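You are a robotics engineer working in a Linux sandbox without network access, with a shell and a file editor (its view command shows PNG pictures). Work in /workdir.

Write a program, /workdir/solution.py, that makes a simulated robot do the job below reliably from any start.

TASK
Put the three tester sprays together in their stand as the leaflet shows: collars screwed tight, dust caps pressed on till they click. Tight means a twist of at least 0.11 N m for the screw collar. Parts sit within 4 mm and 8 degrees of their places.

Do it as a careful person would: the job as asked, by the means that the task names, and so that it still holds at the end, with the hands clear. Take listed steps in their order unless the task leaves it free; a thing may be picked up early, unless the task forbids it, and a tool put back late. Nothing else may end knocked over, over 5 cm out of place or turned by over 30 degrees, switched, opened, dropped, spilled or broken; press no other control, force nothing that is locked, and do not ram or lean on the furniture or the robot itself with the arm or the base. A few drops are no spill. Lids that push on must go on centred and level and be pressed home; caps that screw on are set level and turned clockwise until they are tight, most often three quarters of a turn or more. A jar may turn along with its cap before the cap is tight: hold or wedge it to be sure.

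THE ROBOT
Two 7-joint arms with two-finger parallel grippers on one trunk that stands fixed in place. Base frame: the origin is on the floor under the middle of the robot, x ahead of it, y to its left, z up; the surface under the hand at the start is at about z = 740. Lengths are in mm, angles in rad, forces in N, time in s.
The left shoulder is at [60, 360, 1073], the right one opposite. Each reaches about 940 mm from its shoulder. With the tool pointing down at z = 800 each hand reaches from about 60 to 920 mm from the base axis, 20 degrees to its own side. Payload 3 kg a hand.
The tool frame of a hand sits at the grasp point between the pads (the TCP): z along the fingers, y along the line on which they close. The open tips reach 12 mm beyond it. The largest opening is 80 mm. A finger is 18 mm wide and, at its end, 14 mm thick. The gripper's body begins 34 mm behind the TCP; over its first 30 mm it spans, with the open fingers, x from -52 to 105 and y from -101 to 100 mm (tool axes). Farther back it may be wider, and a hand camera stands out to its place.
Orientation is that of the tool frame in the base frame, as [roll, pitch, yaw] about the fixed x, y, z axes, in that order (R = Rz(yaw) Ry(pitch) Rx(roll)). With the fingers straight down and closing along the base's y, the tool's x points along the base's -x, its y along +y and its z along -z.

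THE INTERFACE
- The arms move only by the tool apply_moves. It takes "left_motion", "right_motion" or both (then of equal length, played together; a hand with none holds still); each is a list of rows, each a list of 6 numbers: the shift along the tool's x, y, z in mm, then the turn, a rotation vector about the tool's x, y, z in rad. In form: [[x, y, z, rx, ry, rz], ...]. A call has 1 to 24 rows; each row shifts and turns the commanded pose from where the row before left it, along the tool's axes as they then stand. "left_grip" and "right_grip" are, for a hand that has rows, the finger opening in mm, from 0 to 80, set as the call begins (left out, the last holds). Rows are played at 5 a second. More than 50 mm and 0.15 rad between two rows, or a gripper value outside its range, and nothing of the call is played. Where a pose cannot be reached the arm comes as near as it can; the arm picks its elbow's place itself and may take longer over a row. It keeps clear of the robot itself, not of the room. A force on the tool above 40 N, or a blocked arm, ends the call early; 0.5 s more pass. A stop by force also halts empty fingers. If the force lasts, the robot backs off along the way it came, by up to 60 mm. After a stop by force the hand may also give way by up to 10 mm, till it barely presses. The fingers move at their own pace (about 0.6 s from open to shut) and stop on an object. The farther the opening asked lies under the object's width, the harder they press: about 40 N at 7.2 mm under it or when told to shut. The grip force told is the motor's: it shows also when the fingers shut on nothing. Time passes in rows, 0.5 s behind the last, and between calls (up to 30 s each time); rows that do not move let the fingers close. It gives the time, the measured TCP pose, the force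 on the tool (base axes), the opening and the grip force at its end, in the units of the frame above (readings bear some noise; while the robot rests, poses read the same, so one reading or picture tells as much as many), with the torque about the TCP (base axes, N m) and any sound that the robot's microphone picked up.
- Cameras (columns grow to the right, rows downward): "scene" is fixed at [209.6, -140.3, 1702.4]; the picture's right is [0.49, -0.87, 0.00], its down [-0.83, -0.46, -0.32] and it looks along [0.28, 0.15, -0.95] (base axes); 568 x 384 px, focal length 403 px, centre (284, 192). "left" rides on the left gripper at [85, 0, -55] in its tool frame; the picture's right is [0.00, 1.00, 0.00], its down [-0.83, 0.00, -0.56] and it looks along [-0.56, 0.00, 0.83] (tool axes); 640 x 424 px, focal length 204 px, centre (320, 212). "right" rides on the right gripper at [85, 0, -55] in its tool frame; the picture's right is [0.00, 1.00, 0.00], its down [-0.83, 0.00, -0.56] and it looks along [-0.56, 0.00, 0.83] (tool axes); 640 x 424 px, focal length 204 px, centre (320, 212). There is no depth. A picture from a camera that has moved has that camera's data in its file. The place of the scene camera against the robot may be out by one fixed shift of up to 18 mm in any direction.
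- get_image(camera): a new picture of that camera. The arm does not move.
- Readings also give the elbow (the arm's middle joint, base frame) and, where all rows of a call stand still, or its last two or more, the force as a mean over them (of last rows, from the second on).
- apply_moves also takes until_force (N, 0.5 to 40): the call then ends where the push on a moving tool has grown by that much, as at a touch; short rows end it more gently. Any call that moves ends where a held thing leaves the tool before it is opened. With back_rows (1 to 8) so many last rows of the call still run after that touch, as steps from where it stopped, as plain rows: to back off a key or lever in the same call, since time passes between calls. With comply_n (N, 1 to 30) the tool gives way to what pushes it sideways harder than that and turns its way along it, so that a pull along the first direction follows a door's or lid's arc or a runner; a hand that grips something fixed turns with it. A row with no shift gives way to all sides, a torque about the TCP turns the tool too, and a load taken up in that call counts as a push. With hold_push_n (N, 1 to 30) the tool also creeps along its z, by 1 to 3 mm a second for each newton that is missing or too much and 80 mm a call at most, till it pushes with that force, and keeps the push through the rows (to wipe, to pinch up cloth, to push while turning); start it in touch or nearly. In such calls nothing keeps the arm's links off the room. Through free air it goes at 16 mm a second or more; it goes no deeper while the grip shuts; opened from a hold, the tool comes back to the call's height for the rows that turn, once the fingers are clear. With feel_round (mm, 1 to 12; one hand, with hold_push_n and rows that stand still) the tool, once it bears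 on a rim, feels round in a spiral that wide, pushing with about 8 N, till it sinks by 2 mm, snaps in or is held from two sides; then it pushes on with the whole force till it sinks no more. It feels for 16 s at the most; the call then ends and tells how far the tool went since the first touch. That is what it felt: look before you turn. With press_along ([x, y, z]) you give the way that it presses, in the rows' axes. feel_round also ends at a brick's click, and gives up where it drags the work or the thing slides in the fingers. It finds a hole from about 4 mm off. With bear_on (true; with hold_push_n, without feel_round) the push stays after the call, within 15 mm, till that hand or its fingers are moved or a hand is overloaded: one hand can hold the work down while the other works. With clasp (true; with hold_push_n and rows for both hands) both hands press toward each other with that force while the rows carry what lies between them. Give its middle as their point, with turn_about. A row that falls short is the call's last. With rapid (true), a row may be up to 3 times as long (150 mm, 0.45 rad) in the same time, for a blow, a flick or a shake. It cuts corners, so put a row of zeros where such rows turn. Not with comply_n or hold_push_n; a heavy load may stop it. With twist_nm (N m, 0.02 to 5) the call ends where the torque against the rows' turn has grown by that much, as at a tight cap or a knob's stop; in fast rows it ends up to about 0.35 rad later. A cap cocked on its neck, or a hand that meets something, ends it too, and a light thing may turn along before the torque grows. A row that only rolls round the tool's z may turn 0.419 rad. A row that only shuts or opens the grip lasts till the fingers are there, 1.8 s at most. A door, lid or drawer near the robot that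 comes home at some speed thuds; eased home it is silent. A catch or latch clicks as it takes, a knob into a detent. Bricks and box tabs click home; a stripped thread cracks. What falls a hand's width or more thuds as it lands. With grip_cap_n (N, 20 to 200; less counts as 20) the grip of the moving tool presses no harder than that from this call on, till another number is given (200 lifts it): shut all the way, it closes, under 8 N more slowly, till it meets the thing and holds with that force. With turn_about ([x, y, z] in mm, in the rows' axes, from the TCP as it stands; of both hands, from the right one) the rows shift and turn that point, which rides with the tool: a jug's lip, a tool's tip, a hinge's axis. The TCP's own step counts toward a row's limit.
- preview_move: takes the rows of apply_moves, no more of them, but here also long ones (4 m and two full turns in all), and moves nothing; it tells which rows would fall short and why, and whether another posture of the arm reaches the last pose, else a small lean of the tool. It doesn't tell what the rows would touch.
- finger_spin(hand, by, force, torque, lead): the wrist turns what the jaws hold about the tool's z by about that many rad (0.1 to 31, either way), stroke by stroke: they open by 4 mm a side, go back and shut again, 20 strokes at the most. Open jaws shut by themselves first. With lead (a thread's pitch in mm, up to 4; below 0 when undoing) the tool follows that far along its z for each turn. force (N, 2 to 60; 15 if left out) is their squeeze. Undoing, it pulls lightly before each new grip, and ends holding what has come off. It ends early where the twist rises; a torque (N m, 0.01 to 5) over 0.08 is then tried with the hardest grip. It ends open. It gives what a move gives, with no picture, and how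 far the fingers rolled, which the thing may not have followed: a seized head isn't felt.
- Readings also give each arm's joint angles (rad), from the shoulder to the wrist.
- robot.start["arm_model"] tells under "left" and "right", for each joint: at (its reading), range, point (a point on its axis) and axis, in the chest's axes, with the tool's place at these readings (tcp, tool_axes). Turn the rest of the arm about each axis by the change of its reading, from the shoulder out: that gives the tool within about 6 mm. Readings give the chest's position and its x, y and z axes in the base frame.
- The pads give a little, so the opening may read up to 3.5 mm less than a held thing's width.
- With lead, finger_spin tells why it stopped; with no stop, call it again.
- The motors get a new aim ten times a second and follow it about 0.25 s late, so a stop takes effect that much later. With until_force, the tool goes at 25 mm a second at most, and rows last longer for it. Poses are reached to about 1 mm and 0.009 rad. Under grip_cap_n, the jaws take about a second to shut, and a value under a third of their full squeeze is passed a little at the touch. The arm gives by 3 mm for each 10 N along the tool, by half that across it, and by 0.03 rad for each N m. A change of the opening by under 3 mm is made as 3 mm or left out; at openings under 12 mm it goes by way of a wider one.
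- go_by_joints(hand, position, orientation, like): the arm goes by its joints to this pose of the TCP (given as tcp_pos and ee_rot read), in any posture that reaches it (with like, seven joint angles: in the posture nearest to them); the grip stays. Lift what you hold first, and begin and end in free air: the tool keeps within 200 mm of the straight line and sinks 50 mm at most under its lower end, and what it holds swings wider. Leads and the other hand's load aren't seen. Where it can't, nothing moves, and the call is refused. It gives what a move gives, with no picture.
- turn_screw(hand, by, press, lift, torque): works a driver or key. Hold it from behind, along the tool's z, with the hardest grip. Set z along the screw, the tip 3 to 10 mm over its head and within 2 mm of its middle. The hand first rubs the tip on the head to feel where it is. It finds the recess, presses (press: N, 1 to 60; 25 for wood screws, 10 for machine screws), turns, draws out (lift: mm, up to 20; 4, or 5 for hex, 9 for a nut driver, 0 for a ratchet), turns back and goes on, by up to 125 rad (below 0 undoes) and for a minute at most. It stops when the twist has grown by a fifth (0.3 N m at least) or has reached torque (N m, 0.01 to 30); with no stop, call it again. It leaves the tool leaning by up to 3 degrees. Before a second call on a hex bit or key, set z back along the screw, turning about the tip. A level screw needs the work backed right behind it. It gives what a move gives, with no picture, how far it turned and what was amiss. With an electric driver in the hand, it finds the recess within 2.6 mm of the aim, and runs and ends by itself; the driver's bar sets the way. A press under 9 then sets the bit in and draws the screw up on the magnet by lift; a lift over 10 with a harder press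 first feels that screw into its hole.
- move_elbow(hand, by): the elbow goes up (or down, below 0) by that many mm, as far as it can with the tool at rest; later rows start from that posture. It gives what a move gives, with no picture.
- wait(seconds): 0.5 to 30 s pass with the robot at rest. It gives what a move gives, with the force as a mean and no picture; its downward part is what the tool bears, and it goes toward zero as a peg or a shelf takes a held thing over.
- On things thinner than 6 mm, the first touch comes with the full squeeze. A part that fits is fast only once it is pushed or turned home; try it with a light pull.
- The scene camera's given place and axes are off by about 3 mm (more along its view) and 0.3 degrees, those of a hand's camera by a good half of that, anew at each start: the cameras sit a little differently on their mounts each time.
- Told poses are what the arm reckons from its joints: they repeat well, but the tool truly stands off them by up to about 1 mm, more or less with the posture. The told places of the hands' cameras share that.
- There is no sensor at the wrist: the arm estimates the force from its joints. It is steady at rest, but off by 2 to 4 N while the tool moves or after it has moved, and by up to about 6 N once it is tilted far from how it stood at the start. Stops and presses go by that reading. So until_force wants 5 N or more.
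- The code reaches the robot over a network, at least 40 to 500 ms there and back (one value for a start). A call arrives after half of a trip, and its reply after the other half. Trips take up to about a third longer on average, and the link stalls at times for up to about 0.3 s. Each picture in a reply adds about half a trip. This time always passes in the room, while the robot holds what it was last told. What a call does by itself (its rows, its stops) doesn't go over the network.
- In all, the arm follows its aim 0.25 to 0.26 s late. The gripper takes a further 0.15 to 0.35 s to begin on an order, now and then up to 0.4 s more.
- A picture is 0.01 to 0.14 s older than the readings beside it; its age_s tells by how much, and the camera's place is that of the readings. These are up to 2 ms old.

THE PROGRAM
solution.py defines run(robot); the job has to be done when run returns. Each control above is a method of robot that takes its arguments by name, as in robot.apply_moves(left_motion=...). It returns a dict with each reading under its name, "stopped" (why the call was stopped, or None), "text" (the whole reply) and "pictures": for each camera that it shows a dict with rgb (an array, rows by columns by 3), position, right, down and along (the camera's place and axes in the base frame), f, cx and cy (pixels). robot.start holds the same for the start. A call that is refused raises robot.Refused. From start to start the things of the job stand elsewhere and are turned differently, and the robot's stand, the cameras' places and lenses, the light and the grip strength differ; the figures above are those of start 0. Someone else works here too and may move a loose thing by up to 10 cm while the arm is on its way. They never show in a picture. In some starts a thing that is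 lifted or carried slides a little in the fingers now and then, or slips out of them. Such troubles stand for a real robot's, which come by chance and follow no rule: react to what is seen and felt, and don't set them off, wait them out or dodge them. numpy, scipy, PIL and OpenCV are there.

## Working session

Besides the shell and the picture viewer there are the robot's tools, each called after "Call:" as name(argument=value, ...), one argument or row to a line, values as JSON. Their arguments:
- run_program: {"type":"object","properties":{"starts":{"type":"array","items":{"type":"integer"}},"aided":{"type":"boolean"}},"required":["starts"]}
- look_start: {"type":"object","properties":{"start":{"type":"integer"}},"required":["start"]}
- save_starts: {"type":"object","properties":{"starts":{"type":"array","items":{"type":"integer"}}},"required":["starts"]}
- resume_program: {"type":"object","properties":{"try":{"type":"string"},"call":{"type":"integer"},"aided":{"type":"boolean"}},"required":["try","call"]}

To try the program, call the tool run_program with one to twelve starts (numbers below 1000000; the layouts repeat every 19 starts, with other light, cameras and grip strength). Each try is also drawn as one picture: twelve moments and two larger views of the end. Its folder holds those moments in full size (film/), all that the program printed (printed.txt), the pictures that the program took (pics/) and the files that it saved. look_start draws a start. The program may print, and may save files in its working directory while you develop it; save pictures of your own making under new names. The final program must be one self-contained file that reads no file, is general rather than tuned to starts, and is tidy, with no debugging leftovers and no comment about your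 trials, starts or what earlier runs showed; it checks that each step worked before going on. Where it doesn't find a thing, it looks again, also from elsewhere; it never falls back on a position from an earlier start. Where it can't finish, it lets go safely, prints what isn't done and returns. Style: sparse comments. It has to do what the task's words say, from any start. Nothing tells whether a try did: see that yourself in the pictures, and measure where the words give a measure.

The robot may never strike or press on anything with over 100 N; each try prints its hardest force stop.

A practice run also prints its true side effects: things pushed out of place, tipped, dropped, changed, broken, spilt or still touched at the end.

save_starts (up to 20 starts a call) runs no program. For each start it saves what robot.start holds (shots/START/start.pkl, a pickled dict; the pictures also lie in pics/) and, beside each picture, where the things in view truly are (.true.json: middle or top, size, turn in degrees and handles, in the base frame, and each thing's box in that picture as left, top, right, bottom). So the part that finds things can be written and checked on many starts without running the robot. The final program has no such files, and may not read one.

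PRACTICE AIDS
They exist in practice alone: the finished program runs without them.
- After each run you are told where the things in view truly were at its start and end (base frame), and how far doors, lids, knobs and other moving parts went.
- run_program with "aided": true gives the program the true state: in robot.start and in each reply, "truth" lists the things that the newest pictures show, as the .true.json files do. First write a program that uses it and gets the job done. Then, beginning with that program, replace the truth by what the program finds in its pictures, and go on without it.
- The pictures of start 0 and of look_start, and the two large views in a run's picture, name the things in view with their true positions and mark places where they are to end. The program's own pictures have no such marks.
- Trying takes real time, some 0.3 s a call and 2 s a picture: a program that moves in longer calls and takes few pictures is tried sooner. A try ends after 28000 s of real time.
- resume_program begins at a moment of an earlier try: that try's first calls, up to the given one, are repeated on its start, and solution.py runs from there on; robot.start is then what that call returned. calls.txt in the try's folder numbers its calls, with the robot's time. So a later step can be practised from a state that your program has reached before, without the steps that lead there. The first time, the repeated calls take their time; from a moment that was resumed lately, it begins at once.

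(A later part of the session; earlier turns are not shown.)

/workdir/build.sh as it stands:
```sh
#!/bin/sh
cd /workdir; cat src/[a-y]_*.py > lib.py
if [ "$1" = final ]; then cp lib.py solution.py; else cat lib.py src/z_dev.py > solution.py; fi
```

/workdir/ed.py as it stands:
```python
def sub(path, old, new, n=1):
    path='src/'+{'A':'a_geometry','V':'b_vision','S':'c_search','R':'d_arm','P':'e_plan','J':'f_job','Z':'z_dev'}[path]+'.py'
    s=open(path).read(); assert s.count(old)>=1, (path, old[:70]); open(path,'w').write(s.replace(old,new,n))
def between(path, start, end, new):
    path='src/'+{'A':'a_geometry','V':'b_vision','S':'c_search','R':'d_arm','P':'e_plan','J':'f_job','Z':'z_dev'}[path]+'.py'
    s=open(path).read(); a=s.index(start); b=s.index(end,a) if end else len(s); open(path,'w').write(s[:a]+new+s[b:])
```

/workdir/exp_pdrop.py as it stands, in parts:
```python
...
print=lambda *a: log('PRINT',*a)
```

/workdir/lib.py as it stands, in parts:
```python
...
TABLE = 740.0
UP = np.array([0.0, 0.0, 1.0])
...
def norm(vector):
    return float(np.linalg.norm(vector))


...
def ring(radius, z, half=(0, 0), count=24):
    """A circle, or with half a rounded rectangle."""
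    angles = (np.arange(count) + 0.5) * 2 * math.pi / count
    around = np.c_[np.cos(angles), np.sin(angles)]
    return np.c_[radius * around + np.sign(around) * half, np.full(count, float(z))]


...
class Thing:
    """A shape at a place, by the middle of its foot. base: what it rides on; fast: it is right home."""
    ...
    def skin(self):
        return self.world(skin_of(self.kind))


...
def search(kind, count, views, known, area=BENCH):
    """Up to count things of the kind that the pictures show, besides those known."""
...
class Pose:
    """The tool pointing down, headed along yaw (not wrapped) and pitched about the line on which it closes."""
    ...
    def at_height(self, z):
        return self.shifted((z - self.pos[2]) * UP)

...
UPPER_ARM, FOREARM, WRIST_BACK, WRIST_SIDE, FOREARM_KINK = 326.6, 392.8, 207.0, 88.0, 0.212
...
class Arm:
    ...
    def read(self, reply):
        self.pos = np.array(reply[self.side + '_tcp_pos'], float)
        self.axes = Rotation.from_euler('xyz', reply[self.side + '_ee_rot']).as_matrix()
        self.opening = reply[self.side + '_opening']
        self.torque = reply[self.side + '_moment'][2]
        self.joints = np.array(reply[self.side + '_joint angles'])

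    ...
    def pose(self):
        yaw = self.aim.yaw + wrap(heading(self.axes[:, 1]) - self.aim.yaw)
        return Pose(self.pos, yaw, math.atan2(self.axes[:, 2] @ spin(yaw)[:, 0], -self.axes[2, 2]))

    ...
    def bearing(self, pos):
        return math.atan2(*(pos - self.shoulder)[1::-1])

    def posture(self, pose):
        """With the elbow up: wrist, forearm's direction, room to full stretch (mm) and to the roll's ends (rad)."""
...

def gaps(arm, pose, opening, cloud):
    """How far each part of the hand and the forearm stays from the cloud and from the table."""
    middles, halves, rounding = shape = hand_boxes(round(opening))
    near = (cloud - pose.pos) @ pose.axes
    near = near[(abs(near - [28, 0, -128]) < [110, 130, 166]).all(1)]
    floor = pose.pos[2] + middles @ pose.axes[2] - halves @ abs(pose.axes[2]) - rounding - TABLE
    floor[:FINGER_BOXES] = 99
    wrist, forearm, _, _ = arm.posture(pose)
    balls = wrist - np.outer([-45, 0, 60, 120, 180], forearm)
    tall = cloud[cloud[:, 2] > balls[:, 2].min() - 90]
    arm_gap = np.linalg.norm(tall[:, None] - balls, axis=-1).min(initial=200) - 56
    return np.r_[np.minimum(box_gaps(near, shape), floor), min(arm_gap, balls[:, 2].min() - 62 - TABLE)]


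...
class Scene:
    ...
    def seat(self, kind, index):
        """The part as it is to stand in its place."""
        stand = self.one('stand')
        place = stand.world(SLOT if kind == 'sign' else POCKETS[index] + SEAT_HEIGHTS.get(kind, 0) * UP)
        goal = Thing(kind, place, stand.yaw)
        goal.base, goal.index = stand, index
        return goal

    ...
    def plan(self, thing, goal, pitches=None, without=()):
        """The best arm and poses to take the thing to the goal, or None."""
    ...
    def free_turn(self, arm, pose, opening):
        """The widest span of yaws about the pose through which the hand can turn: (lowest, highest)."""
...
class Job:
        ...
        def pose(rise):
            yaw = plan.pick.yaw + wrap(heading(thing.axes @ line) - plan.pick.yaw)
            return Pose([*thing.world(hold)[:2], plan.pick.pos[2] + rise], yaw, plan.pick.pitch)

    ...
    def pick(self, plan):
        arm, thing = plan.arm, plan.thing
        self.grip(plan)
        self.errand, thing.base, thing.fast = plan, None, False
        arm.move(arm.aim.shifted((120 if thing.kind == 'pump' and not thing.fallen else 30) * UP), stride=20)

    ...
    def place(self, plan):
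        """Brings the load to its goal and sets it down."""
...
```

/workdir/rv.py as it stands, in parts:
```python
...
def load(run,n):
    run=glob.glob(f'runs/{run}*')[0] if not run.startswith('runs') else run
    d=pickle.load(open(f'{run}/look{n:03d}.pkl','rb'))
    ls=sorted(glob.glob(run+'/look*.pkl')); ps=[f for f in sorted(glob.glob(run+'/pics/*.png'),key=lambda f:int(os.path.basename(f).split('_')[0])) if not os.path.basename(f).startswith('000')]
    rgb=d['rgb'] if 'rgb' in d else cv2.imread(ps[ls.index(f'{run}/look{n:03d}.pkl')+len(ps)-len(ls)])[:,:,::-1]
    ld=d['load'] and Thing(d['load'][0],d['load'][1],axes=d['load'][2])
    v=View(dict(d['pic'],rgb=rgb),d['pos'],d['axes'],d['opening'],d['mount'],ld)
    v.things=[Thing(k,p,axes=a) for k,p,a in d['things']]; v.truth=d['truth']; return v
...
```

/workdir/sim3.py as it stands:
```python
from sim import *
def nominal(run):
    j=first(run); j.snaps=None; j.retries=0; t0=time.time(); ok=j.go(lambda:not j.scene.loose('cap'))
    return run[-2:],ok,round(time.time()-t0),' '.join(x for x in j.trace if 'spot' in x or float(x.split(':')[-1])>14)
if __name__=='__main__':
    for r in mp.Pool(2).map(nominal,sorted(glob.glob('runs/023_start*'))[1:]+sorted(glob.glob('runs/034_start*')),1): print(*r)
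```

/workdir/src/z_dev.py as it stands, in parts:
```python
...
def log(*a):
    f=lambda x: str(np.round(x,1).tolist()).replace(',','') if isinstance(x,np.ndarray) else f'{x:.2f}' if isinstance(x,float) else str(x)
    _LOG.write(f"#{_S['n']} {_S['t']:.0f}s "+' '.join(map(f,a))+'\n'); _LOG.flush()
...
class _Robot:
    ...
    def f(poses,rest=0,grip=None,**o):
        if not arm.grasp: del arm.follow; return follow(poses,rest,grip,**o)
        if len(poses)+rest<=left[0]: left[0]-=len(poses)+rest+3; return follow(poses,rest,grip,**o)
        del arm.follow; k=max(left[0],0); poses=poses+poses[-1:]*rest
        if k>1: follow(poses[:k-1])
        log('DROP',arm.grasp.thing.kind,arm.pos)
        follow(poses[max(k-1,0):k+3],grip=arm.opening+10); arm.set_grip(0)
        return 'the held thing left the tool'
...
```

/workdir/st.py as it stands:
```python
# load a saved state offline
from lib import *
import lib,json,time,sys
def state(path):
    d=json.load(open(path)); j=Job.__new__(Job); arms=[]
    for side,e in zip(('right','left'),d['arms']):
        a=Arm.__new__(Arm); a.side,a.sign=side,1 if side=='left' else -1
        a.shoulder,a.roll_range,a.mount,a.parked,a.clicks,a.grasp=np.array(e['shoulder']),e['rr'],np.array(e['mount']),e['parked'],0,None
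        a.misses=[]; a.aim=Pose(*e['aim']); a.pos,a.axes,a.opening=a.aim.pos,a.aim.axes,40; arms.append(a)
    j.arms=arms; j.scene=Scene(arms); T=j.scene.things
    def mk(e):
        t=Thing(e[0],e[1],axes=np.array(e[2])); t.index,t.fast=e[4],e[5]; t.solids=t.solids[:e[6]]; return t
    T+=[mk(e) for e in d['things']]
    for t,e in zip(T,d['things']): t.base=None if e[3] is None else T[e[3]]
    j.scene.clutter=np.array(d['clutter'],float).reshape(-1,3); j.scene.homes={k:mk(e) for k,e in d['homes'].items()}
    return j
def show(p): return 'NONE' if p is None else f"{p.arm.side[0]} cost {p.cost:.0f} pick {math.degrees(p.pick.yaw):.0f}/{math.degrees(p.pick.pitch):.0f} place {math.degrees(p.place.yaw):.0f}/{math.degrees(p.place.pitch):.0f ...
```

```bash
cd /workdir && export OMP_NUM_THREADS=1 && python3 -c "
from PIL import Image
a=[Image.open('runs/053_start81/film/'+f) for f in ('06_292s.png','08_459s.png')]
w=sum(i.width for i in a); m=Image.new('RGB',(w,a[0].height)); x=0
for i in a: m.paste(i,(x,0)); x+=i.width
m.save('v/f81.png')"; cat > t34.py <<'E'
from lib import *
import json,glob
d=json.load(open('runs/053_start81/state131s.json'))
things=[Thing(e[0],e[1],axes=np.array(e[2])) for e in d['things']]
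for t in things: print(t.kind,t.pos.round(),end='; ')
print()
cloud=np.vstack([t.skin() for t in things if not t.fallen])
for side,pos,yaw,pitch in [(1,(741.1,35.5,797.1),-14,28),(0,(742.1,43.9,786),-14,28),(1,(736.1,34.5,801.2),-194,-40),(0,(737.6,48,789.6),166,-40),(1,(741,36,765),-14,28),(1,(741,36,765),-14,20)]:
    e=d['arms'][side]; a=Arm.__new__(Arm); a.shoulder=np.array(e['shoulder']); a.roll_range=e['rr']
    p=Pose(pos,math.radians(yaw),math.radians(pitch)); w,f,s,r=a.posture(p)
    print(side,pos,pitch,'wrist',w.round(),'fore',f.round(2),'z',p.axes[:,2].round(2),round(s),round(r,2),'bend',round(math.degrees(math.acos(f@p.axes[:,2]))),gaps(a,p,16,cloud).round())
E
python3 t34.py
```

```text
purple [559.  70. 750.]; green [567.  -8. 750.]; orange [574. -86. 750.]; pump holder [604. 218. 740.]; pump [721. -69. 739.]; pump [604. 218. 754.]; pump [652. 223. 754.]; stand [555.  -9. 740.]; sign [442.  37. 750.]; sign holder [442.  37. 740.]; leaflet [770. 545. 740.]; leaflet [765.  20. 740.]; cap [345. -27. 740.]; cap [362.  46. 740.]; cap [392. -90. 740.]; collar [420. 163. 740.]; collar [358. 186. 740.]; collar [ 421. -165.  740.]; 
1 (741.1, 35.5, 797.1) 28 wrist [604. 130. 949.] fore [ 0.53 -0.24 -0.82] z [ 0.46 -0.11 -0.88] 115 1.35 bend 9 [27. 40. 47. 19. 29. 34. 24. 49. 39. 28. 41. 64. 71. 29.]
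0 (742.1, 43.9, 786) 28 wrist [610. -12. 960.] fore [ 0.61  0.39 -0.69] z [ 0.46 -0.11 -0.88] 58 0.73 bend 33 [21. 34. 41. 12. 23. 28. 18. 42. 34. 29. 42. 59. 66. 30.]
1 (736.1, 34.5, 801.2) -40 wrist [ 675.   87. 1011.] fore [ 0.45 -0.2  -0.87] z [ 0.62 -0.16 -0.77] 43 2.5 bend 12 [25. 38. 43. 35. 49. 57. 37. 45. 62. 40. 65. 35. 46. 94.]
0 (737.6, 48, 789.6) -40 wrist [599.  -7. 958.] fore [ 0.59  0.39 -0.71] z [ 0.62 -0.16 -0.77] 65 2.26 bend 32 [17. 30. 36. 27. 41. 49. 30. 41. 50. 33. 57. 31. 30. 21.]
1 (741, 36, 765) 28 wrist [616. 138. 922.] fore [ 0.5  -0.23 -0.84] z [ 0.46 -0.11 -0.88] 102 1.19 bend 7 [14. 27. 34.  7. 16. 21. 11. 35. 26. 15. 40. 50. 57. 21.]
1 (741, 36, 765) 20 wrist [606. 104. 932.] fore [ 0.55 -0.26 -0.8 ] z [ 0.33 -0.08 -0.94] 100 1.69 bend 18 [14. 25. 31.  8. 15. 19.  6. 26. 17. 31. 48. 61. 73. 14.]
```

View /workdir/v/f81.png

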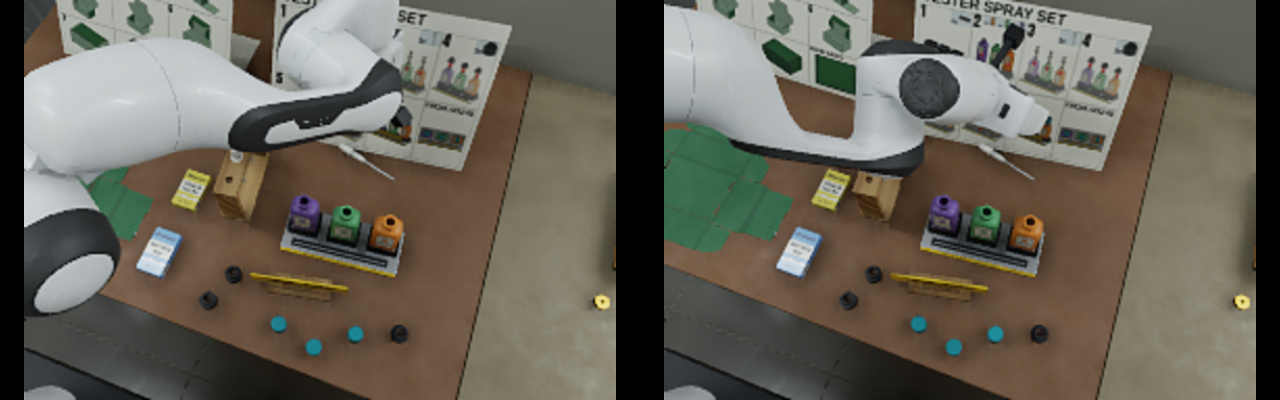

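```bash
cd /workdir && grep -c "leant" runs/*/log.txt | grep -v ":0"; grep -h "leant" runs/0[0-4]*/log.txt runs/05[0-2]*/log.txt | cut -c1-200 | head -12; sed -n '/#262 .*PICK pump/,/#272/p' runs/053_start81/log.txt | grep "until_force\|grip" | cut -c1-220; grep -c "" runs/053_start86/log.txt; sed -n '/#153/,/#158/p' runs/053_start86/log.txt | grep -c . ; ls runs/053_start86/pics | sed -n '1p;$p'; ls runs/053_start86/pics/15[57]*
```

```text
runs/050_start81/log.txt:3
runs/053_start81/log.txt:24
#271 612s     l 10 {'until_force': 8} [649.9 177.0 755.7] yaw 3.128 F [1.0 -1.0 1.1] Mz 0.06 op 28.20 the left forearm leant on something, up to 9 N
#272 613s     l 1 {'grip': 0.0} [649.1 177.5 755.7] yaw 3.128 F [1.5 -1.2 1.1] Mz 0.04 op 10.80 the left forearm leant on something, up to 9 N
#273 614s     l 2 {} [648.9 177.9 784.6] yaw 3.128 F [1.5 0.8 -0.7] Mz -0.02 op 10.80 the left forearm leant on something, up to 7 N
#262 526s EXP grip pump fallen True width 2
#263 534s     l 18 {'grip': 16.0} [738.5 38.2 930.7] yaw -1.981 F [-1.2 0.3 -0.7] Mz -0.02 op 16.00 hardest press of base, trunk or arm so far: 46 N
#268 543s     l 16 {'until_force': 6} [737.0 39.4 768.4] yaw 2.897 F [2.5 0.9 2.2] Mz -0.03 op 16.00 hardest press of base, trunk or arm so far: 46 N | stopped in row 15 (left hand): TOUCH
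#269 544s     l 1 {'grip': 0.0} [736.9 39.4 768.4] yaw 2.897 F [1.9 0.3 0.8] Mz -0.04 op 0.80 hardest press of base, trunk or arm so far: 46 N
#272 552s     l 21 {'until_force': 6} [511.0 -200.3 770.4] yaw 2.117 F [1.3 -1.9 0.4] Mz 0.07 op 0.80 hardest press of base, trunk or arm so far: 46 N | stopped in row 12 (left hand): TOUCH
385
7
000_left.json
410_left.pngls: cannot access 'runs/053_start86/pics/15[57]*': No such file or directory
```

```bash
cd /workdir && export OMP_NUM_THREADS=1 && cat > t35.py <<'E'
from lib import *
import json,glob,pickle,re,os
def extra(arm,pose,cloud,d=69):
    wrist,forearm,_,_=arm.posture(pose); side=arm.sign*np.cross(pose.axes[:,2],forearm)
    balls=wrist-np.outer([0,60,120],forearm)+d*side/norm(side)
    g=lambda b:(round(np.linalg.norm(cloud[:,None]-b,axis=-1).min()-56),round(b[:,2].min()-62-TABLE))
    return g(balls), g(pose.pos+ring(WRIST_SIDE,-WRIST_BACK,count=8)@pose.axes.T), round(norm(side),2)
def setup(f):
    d=json.load(open(f)); things=[Thing(e[0],e[1],axes=np.array(e[2])) for e in d['things']]; arms=[]
    for k,e in enumerate(d['arms']):
        a=Arm.__new__(Arm); a.shoulder=np.array(e['shoulder']); a.roll_range=e['rr']; a.sign=2*k-1; arms.append(a)
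    return things,arms
if __name__=='__main__':
    things,arms=setup('runs/053_start81/state131s.json')
    cloud=np.vstack([t.skin() for t in things if not t.fallen])
    for side,pos,yaw,pitch in [(1,(741.1,35.5,797.1),-14,28),(0,(742.1,43.9,786),-14,28),(1,(736.1,34.5,801.2),-194,-40),(0,(737.6,48,789.6),166,-40),(1,(737,39.4,768.4),-14,20)]:
        p=Pose(pos,math.radians(yaw),math.radians(pitch)); print(side,pos,pitch,extra(arms[side],p,cloud),extra(arms[side],p.at_height(768),cloud))
    f=[x for x in sorted(glob.glob('runs/050_start81/state*s.json')) if int(x[-9:-6])<271][-1]; things,arms=setup(f); cloud=np.vstack([t.skin() for t in things if not t.fallen])
    l=[l for l in open('runs/050_start81/log.txt') if 'PICK' in l and int(l.split()[0][1:])<271][-1]; print(l[:120]); yaw,pitch=map(int,re.search(r'yaw (\S+) pitch (\S+)',l).groups())
    print(extra(arms[1],Pose((649.9,177,755.7),math.radians(yaw),math.radians(pitch)),cloud))
    # every pick made without a touch
    out=[]
    for run in sorted(glob.glob('runs/04[2-9]_start*')+glob.glob('runs/05*_start*')+glob.glob('runs/039_start*')):
        if not os.path.exists(run+'/log.txt'): continue
        cur=None
        for l in open(run+'/log.txt'):
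            m=re.match(r'#(\d+) \S+ PICK (.*) (left|right) cost .* yaw (\S+) pitch (\S+) to',l)
            if m: cur=m; continue
            g=re.search(r"\{'grip': 0.0\} \[(\S+) (\S+) (\S+)\]",l)
            if g and cur and os.path.exists(f'{run}/state{int(cur[1]):03d}s.json'):
                things,arms=setup(f'{run}/state{int(cur[1]):03d}s.json'); cloud=np.vstack([t.skin() for t in things])
                p=Pose([float(x) for x in g.groups()],math.radians(int(cur[4])),math.radians(int(cur[5])))
                a,b,s=extra(arms[cur[3]=='left'],p,cloud); out.append((min(*a,*(b if s<0.26 else (99,))),a,b,s,cur[2],cur[3],cur[5],run[5:],cur[1],'leant' in l)); cur=None
    out.sort(); print(len(out))
    for o in out[:28]: print(*o)
E
python3 t35.py
```

```text
1 (741.1, 35.5, 797.1) 28 ((4, 125), (19, 140), 0.16) ((-17, 97), (-9, 111), 0.13)
0 (742.1, 43.9, 786) 28 ((6, 126), (7, 129), 0.54) ((-11, 109), (-11, 111), 0.53)
1 (736.1, 34.5, 801.2) -40 ((64, 191), (-13, 106), 0.2) ((31, 153), (-37, 72), 0.13)
0 (737.6, 48, 789.6) -40 ((-8, 113), (-26, 94), 0.53) ((-28, 93), (-44, 72), 0.52)
1 (737, 39.4, 768.4) 20 ((2, 124), (16, 133), 0.3) ((2, 124), (16, 133), 0.3)
#264 582s PICK pump left cost 1 at [561. 176. 748.] yaw 1 pitch 10 to [ 565. -148.  751.] spot real 974

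((49, 138), (6, 143), 0.26)
432
2 (2, 124) (1, 134) 0.45 pump right 20 053_start81 330 False
2 (2, 124) (16, 133) 0.3 pump left 20 053_start81 262 False
6 (50, 138) (6, 143) 0.25 pump left 10 050_start81 264 True
14 (14, 123) (-4, 110) 0.89 collar left 24 050_start85 30 False
14 (152, 159) (14, 159) 0.19 collar right 0 039_start69 125 False
21 (138, 159) (21, 159) 0.24 collar right 0 039_start69 281 False
27 (27, 109) (39, 120) 0.3 cap right 20 050_start82 64 False
27 (27, 130) (9, 121) 0.41 cap right 20 050_start82 94 False
37 (37, 171) (38, 133) 0.69 collar left 15 039_start66 14 False
37 (129, 159) (37, 159) 0.23 pump left 0 052_start82 288 False
39 (39, 173) (38, 133) 0.68 collar left 15 053_start78 31 False
40 (40, 173) (39, 133) 0.68 collar left 15 050_start78 31 False
41 (41, 167) (-39, 167) 0.75 cap right 0 039_start65 375 False
42 (142, 122) (42, 121) 0.09 collar right 20 039_start71 49 False
42 (142, 122) (42, 121) 0.09 collar right 20 046_start90 29 False
42 (142, 122) (42, 122) 0.09 collar right 20 053_start90 29 False
43 (150, 159) (43, 159) 0.19 collar left 0 039_start67 181 False
43 (156, 159) (43, 159) 0.11 collar left 0 039_start62 238 False
44 (44, 163) (21, 143) 0.42 pump left 10 053_start86 343 False
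45 (45, 167) (4, 167) 0.66 cap left 0 039_start63 29 False
45 (45, 167) (6, 167) 0.65 cap left 0 050_start82 29 False
47 (97, 123) (47, 130) 0.13 pump left 20 053_start92 235 False
49 (165, 158) (49, 158) 0.22 collar left 0 039_start71 217 False
51 (139, 167) (51, 167) 0.06 cap left 0 039_start63 313 False
51 (141, 167) (51, 167) 0.06 cap left 0 052_start82 605 False
51 (159, 167) (51, 167) 0.21 cap left 0 039_start64 276 False
51 (166, 159) (51, 159) 0.18 collar left 0 039_start67 137 False
52 (52, 177) (13, 144) 0.86 pump right -10 053_start91 274 False
```

```bash
cd /workdir && export OMP_NUM_THREADS=1 && ls runs/053_start86/film; python3 - <<'E'
import json,numpy as np,pickle
d=json.load(open('runs/053_start86/state153s.json')); c=np.array(d['clutter']).reshape(-1,3)
near=c[np.linalg.norm(c[:,:2]-[434,276],axis=1)<70]; print(len(c),len(near),near.min(0) if len(near) else '',near.max(0) if len(near) else '', np.linalg.norm(c[:,:2]-[434,276],axis=1).min())
for t in pickle.load(open('runs/053_start86/look157.pkl','rb'))['truth']:
    if 'carton' in t['name'] or 'pump' in t['name']: print(t['name'],t['centre'],t['size'],t.get('yaw'))
E
sed -n '/^def find_clutter/,$p' src/c_search.py; python3 -c "
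from PIL import Image
import glob
f=sorted(glob.glob('runs/053_start86/film/*'))[7]; print(f); Image.open(f).save('v/f86.png')"
```

```text
00_0s.png
01_24s.png
02_72s.png
03_98s.png
04_127s.png
05_162s.png
06_231s.png
07_300s.png
08_385s.png
09_480s.png
10_631s.png
11_775s.png
5178 42 [422 300 759] [494 342 759] 24.73863375370596
mist pump [413.0, 221.0, 748.0] [23.0, 23.0, 138.0] 164.0
mist pump [646.0, -191.0, 823.0] [23.0, 23.0, 138.0] -87.0
mist pump [694.0, -191.0, 823.0] [23.0, 23.0, 138.0] -73.0
laundry bar carton [459.0, 315.0, 749.0] [52.0, 88.0, 18.0] -90.0
cistern blocks carton [599.0, 315.0, 749.0] [50.0, 80.0, 18.0] -90.0
def find_clutter(views, known):
    """Points on all that is neither bare table nor known: small patches are low things, wide ones flat or floor."""
    cells = table_grid(np.arange(200, 1000, 6.0), np.arange(-480, 620, 6.0))
    bare = seen = 0
    for view in views:
        clear, pixels = view.open * ~view.cover(known, grow=4), view.project(cells)
        bare, seen = bare + sample(view.tones['table'] * clear, pixels), seen + sample(clear, pixels)
    taken = cv2.morphologyEx(np.uint8((seen > 0.5) & (bare < 0.3 * seen)), cv2.MORPH_OPEN, np.ones((4, 4)))
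    _, patches, sizes, _ = cv2.connectedComponentsWithStats(taken)
    cells[..., 2] += np.where(sizes[patches, cv2.CC_STAT_AREA] > 1000, -3, 19)
    return cells[(taken > 0) & (np.indices(taken.shape).sum(0) % 2 == 0)]
runs/053_start86/film/07_300s.png
```

View /workdir/v/f86.png

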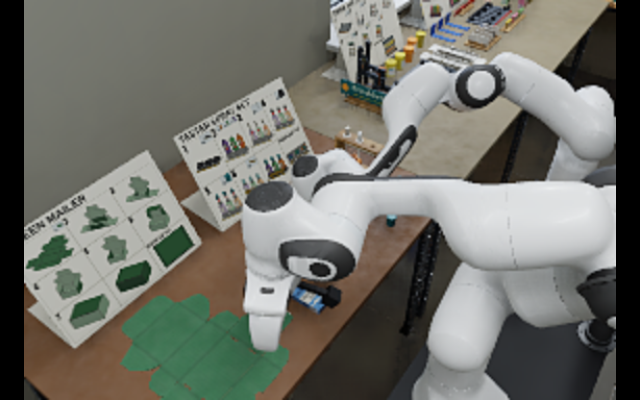

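```bash
cd /workdir && export OMP_NUM_THREADS=1 && PYTHONPATH=. python3 - <<'E'
from ed import *
sub('P',"""    wrist, forearm, _, _ = arm.posture(pose)
    balls = wrist - np.outer([-45, 0, 60, 120, 180], forearm)
    tall =""","""    balls = forearm_balls(arm, pose)
    tall =""")
sub('P',"""def gaps(arm, pose, opening, cloud):
""","""def forearm_balls(arm, pose):
    \"\"\"The middles of balls that fill the wrist, the forearm and the plate on its side.\"\"\"
    wrist, forearm, _, _ = arm.posture(pose)
    side = arm.sign * np.cross(pose.axes[:, 2], forearm)
    line = wrist - np.outer([-45, 0, 60, 120, 180], forearm)
    balls = [line, line[1:4] + 69 * side / norm(side)]
    if norm(side) < 0.26:
        # A wrist that is nearly straight may stick out to any side.
        balls.append(pose.pos + ring(WRIST_SIDE, -WRIST_BACK, count=8) @ pose.axes.T)
    return np.vstack(balls)


def gaps(arm, pose, opening, cloud):
""")
E
./build.sh; grep -n "sign" sim.py | head -5; time python3 sim3.py > sim3_054.txt 2>&1; diff <(cut -d' ' -f1,2,4- sim3_047.txt) <(cut -d' ' -f1,2,4- sim3_054.txt) && echo same plans; paste <(cut -d' ' -f3 sim3_047.txt) <(cut -d' ' -f3 sim3_054.txt) | tr '\n' ';'
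```

```text
12:    def push_sign(self): raise StopIteration
same plans
18	22;82	97;14	19;28	36;49	59;17	22;23	28;14	17;37	45;12	16;15	17;52	55;22	27;48	59;26	34;61	68;17	22;15	18;15	19;
real	5m45.305s
user	11m9.992s
sys	0m5.892s
```

```bash
cd /workdir && export OMP_NUM_THREADS=1 && cat sim.py | cut -c1-220
```

```text
# plan-level simulation: a part is moved by 50-100 mm as the arm sets out for it
from st import *
import glob,copy,pickle,multiprocessing as mp,os
class Sim(Job):
    def carry(self,plan):
        sc=self.scene; t,g=plan.thing,plan.goal
        if self.snaps is not None and t.kind in ('collar','cap',*COLOURS) and t not in self.seen:
            self.seen.add(t); s,self.snaps=self.snaps,None; s.append((copy.deepcopy(self),sc.things.index(t))); self.snaps=s
        self.trace.append(f'{t.kind}>{"seat" if g.seated else "spot"}:{plan.cost:.0f}')
        for a in self.arms: a.parked=a is not plan.arm
        t.base=None; sc.relocate(t,g.copy()); sc.settle(t); t.fast=True
    def push_sign(self): raise StopIteration
    def drag(self,t):
        way=self.scene.plan_drag(t)
        if way: self.trace.append('drag'); self.scene.relocate(t,way[2])
        return bool(way)
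    def go(self,until):
        try:
            for _ in range(40):
                if until(): return True
                if not self.step(): return True
        except Trouble as t: self.trace.append(str(t))
        return False
def first(run):
    j=state(sorted(glob.glob(run+'/state*s.json'))[0]); j.__class__=Sim
    j.errand=j.blocked=None; j.doubted,j.silent,j.astray=set(),set(),{}; j.trace,j.snaps,j.seen=[],[],set(); j.troubles=collections.Counter(); return j
def cases(run):
    rng=np.random.default_rng(int(run.split('start')[1])); j=first(run); ok=j.go(lambda:not j.scene.loose('cap')); out=[]
    for s,i in j.snaps:
        for _ in range(10):
            k=copy.deepcopy(s); sc=k.scene; t=sc.things[i]; cloud=sc.cloud([t])
            for _ in range(50):
                a=rng.random()*6.28; p=t.copy(t.pos+(50+50*rng.random())*np.array([np.cos(a),np.sin(a),0]))
                if load_gap(p,cloud)>8 and p.pos[0]>320: break
            else: continue
            sc.relocate(t,p); k.trace=[]; k.blocked=None
            seat=sc.seat(t.kind,COLOURS.index(t.kind) if t.kind in COLOURS else 1)
            pl=(sc.plan(t,seat) if t.kind in COLOURS else not sc.awkward(t) and True)
            out.append((run,k,i,pl is True or bool(pl) and pl.cost<EASY))
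    return ok,j.trace,out
def solve(c):
    run,k,i,_=c; k=copy.deepcopy(k); k.__class__=Sim; t=k.scene.things[i]; p=t.pos.copy(); n=sum(x.seated for x in k.scene.things); t0=time.time()
    ok=k.go(lambda:t.seated and 'pump holder' not in k.scene.homes or t.kind not in COLOURS and norm(t.pos-p)>1 and not k.scene.awkward(t))
    return ok,run[5:],t.kind,p[:2].round().astype(int).tolist(),n,round(time.time()-t0),k.trace
if __name__=='__main__':
    pool=mp.Pool(2)
    if not os.path.exists('cases.pkl'):
        R=pool.map(cases,sorted(glob.glob('runs/023_start*'))[1:]+sorted(glob.glob('runs/034_start*')),1)
        print([r[0] for r in R]); C=[c for r in R for c in r[2]]; pickle.dump((len(C),[c for c in C if not c[3]]),open('cases.pkl','wb'))
    n,C=pickle.load(open('cases.pkl','rb')); ix=list(range(len(C)))
    if len(sys.argv)>1: ix=pickle.load(open('bad.pkl','rb'))
    R=pool.map(solve,[C[i] for i in ix],1); bad=[i for i,r in zip(ix,R) if not r[0]]
    if len(sys.argv)==1: pickle.dump(bad,open('bad.pkl','wb'))
    print(n,'cases',len(C),'hard',len(bad),'failed',collections.Counter((r[2] if r[2] not in COLOURS else 'bottle',r[4]>2) for r in R if not r[0]),'max t',max(r[5] for r in R))
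    print(' '.join(f'{i}:{r[1][-2:]}{r[2][:3]}{r[3]}'.replace(', ',',') for i,r in zip(ix,R) if not r[0]))
```

```bash
cd /workdir && export OMP_NUM_THREADS=1 && cat > t36.py <<'E'
from st import *
import lib,glob,re,multiprocessing as mp
new=lib.forearm_balls
def old(arm,pose):
    wrist,forearm,_,_=arm.posture(pose); return wrist-np.outer([-45,0,60,120,180],forearm)
def one(run):
    res=[]; L=open(run+'/log.txt').read()
    for n in sorted({int(x) for x in re.findall(r'#(\d+) \S+ (?:PICK sign|PUSH_SIGN)',L)}):
        try: j=state(f'{run}/state{n:03d}s.json')
        except Exception as e: res.append(str(e)[:30]); continue
        r=[]
        for f in (old,new):
            lib.forearm_balls=f; sc=j.scene; p=sc.plan(sc.one('sign'),sc.seat('sign',0))
            spans=[np.round(np.diff(sc.free_turn(a,Pose(sc.seat('collar',i).pos+8*UP,a.bearing(sc.one('stand').pos)),44))[0],1) for a in j.arms for i in range(3)]
            r.append((p and (round(p.cost,1),p.arm.side,round(p.pick.pitch,2),round(p.pick.yaw,1),round(p.place.yaw,1)),spans))
        res.append('same' if r[0]==r[1] else r)
    return run[5:],res
if __name__=='__main__':
    for r in mp.Pool(2).map(one,sorted(glob.glob('runs/042_start*')+glob.glob('runs/045_start*')+glob.glob('runs/039_start*')),1): print(*r)
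E
python3 t36.py 2>&1 | sed 's/np.float64//g' | cut -c1-260
```

```text
multiprocessing.pool.RemoteTraceback: 
"""
Traceback (most recent call last):
  File "/workdir/t36.py", line 7, in one
    res=[]; L=open(run+'/log.txt').read()
              ~~~~^^^^^^^^^^^^^^^^
FileNotFoundError: [Errno 2] No such file or directory: 'runs/042_start72/log.txt'
"""

The above exception was the direct cause of the following exception:

Traceback (most recent call last):
  File "/workdir/t36.py", line 19, in <module>
    for r in mp.Pool(2).map(one,sorted(glob.glob('runs/042_start*')+glob.glob('runs/045_start*')+glob.glob('runs/039_start*')),1): print(*r)
             ~~~~~~~~~~~~~~^^^^^^^^^^^^^^^^^^^^^^^^^^^^^^^^^^^^^^^^^^^^^^^^^^^^^^^^^^^^^^^^^^^^^^^^^^^^^^^^^^^^^^^^^^^^^^^^^^^^^^
FileNotFoundError: [Errno 2] No such file or directory: 'runs/042_start72/log.txt'
```

```bash
cd /workdir && export OMP_NUM_THREADS=1 && sed -i "s#sorted(glob.glob('runs/042_start\*')+glob.glob('runs/045_start\*')+glob.glob('runs/039_start\*'))#sorted(glob.glob('runs/034_start*')+glob.glob('runs/035_start*')+glob.glob('runs/039_start*'))#" t36.py && python3 t36.py 2>&1 | sed 's/np.float64//g' | cut -c1-260 | grep -v "\['same'\]$\|\['same', 'same'\]$"
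```

```text
034_start42 []
034_start47 []
034_start49 ['same', 'same', 'same']
039_start67 ['same', 'same', 'same']
039_start69 ['same', '[Errno 2] No such file or dire', '[Errno 2] No such file or dire']
```

```bash
cd /workdir && export OMP_NUM_THREADS=1 && ./build.sh final && diff -q src/b_vision.py bak/src047/b_vision.py; diff -q src/c_search.py bak/src047/c_search.py; diff -q src/a_geometry.py bak/src047/a_geometry.py; awk 'length>120' solution.py; python3 -m pyflakes solution.py 2>&1 | head; grep -n "open(\|pickle\|DEV\|log(" solution.py; wc -l solution.py; cp solution.py bak/solution054.py; rm -rf bak/src054; cp -r src bak/src054; python3 -c "import solution"
```

```text
python3.13: No module named pyflakes
187:    red, green, blue = np.moveaxis(np.log(cv2.GaussianBlur(rgb, (0, 0), 0.6) + 6), -1, 0)
1991 solution.py
```

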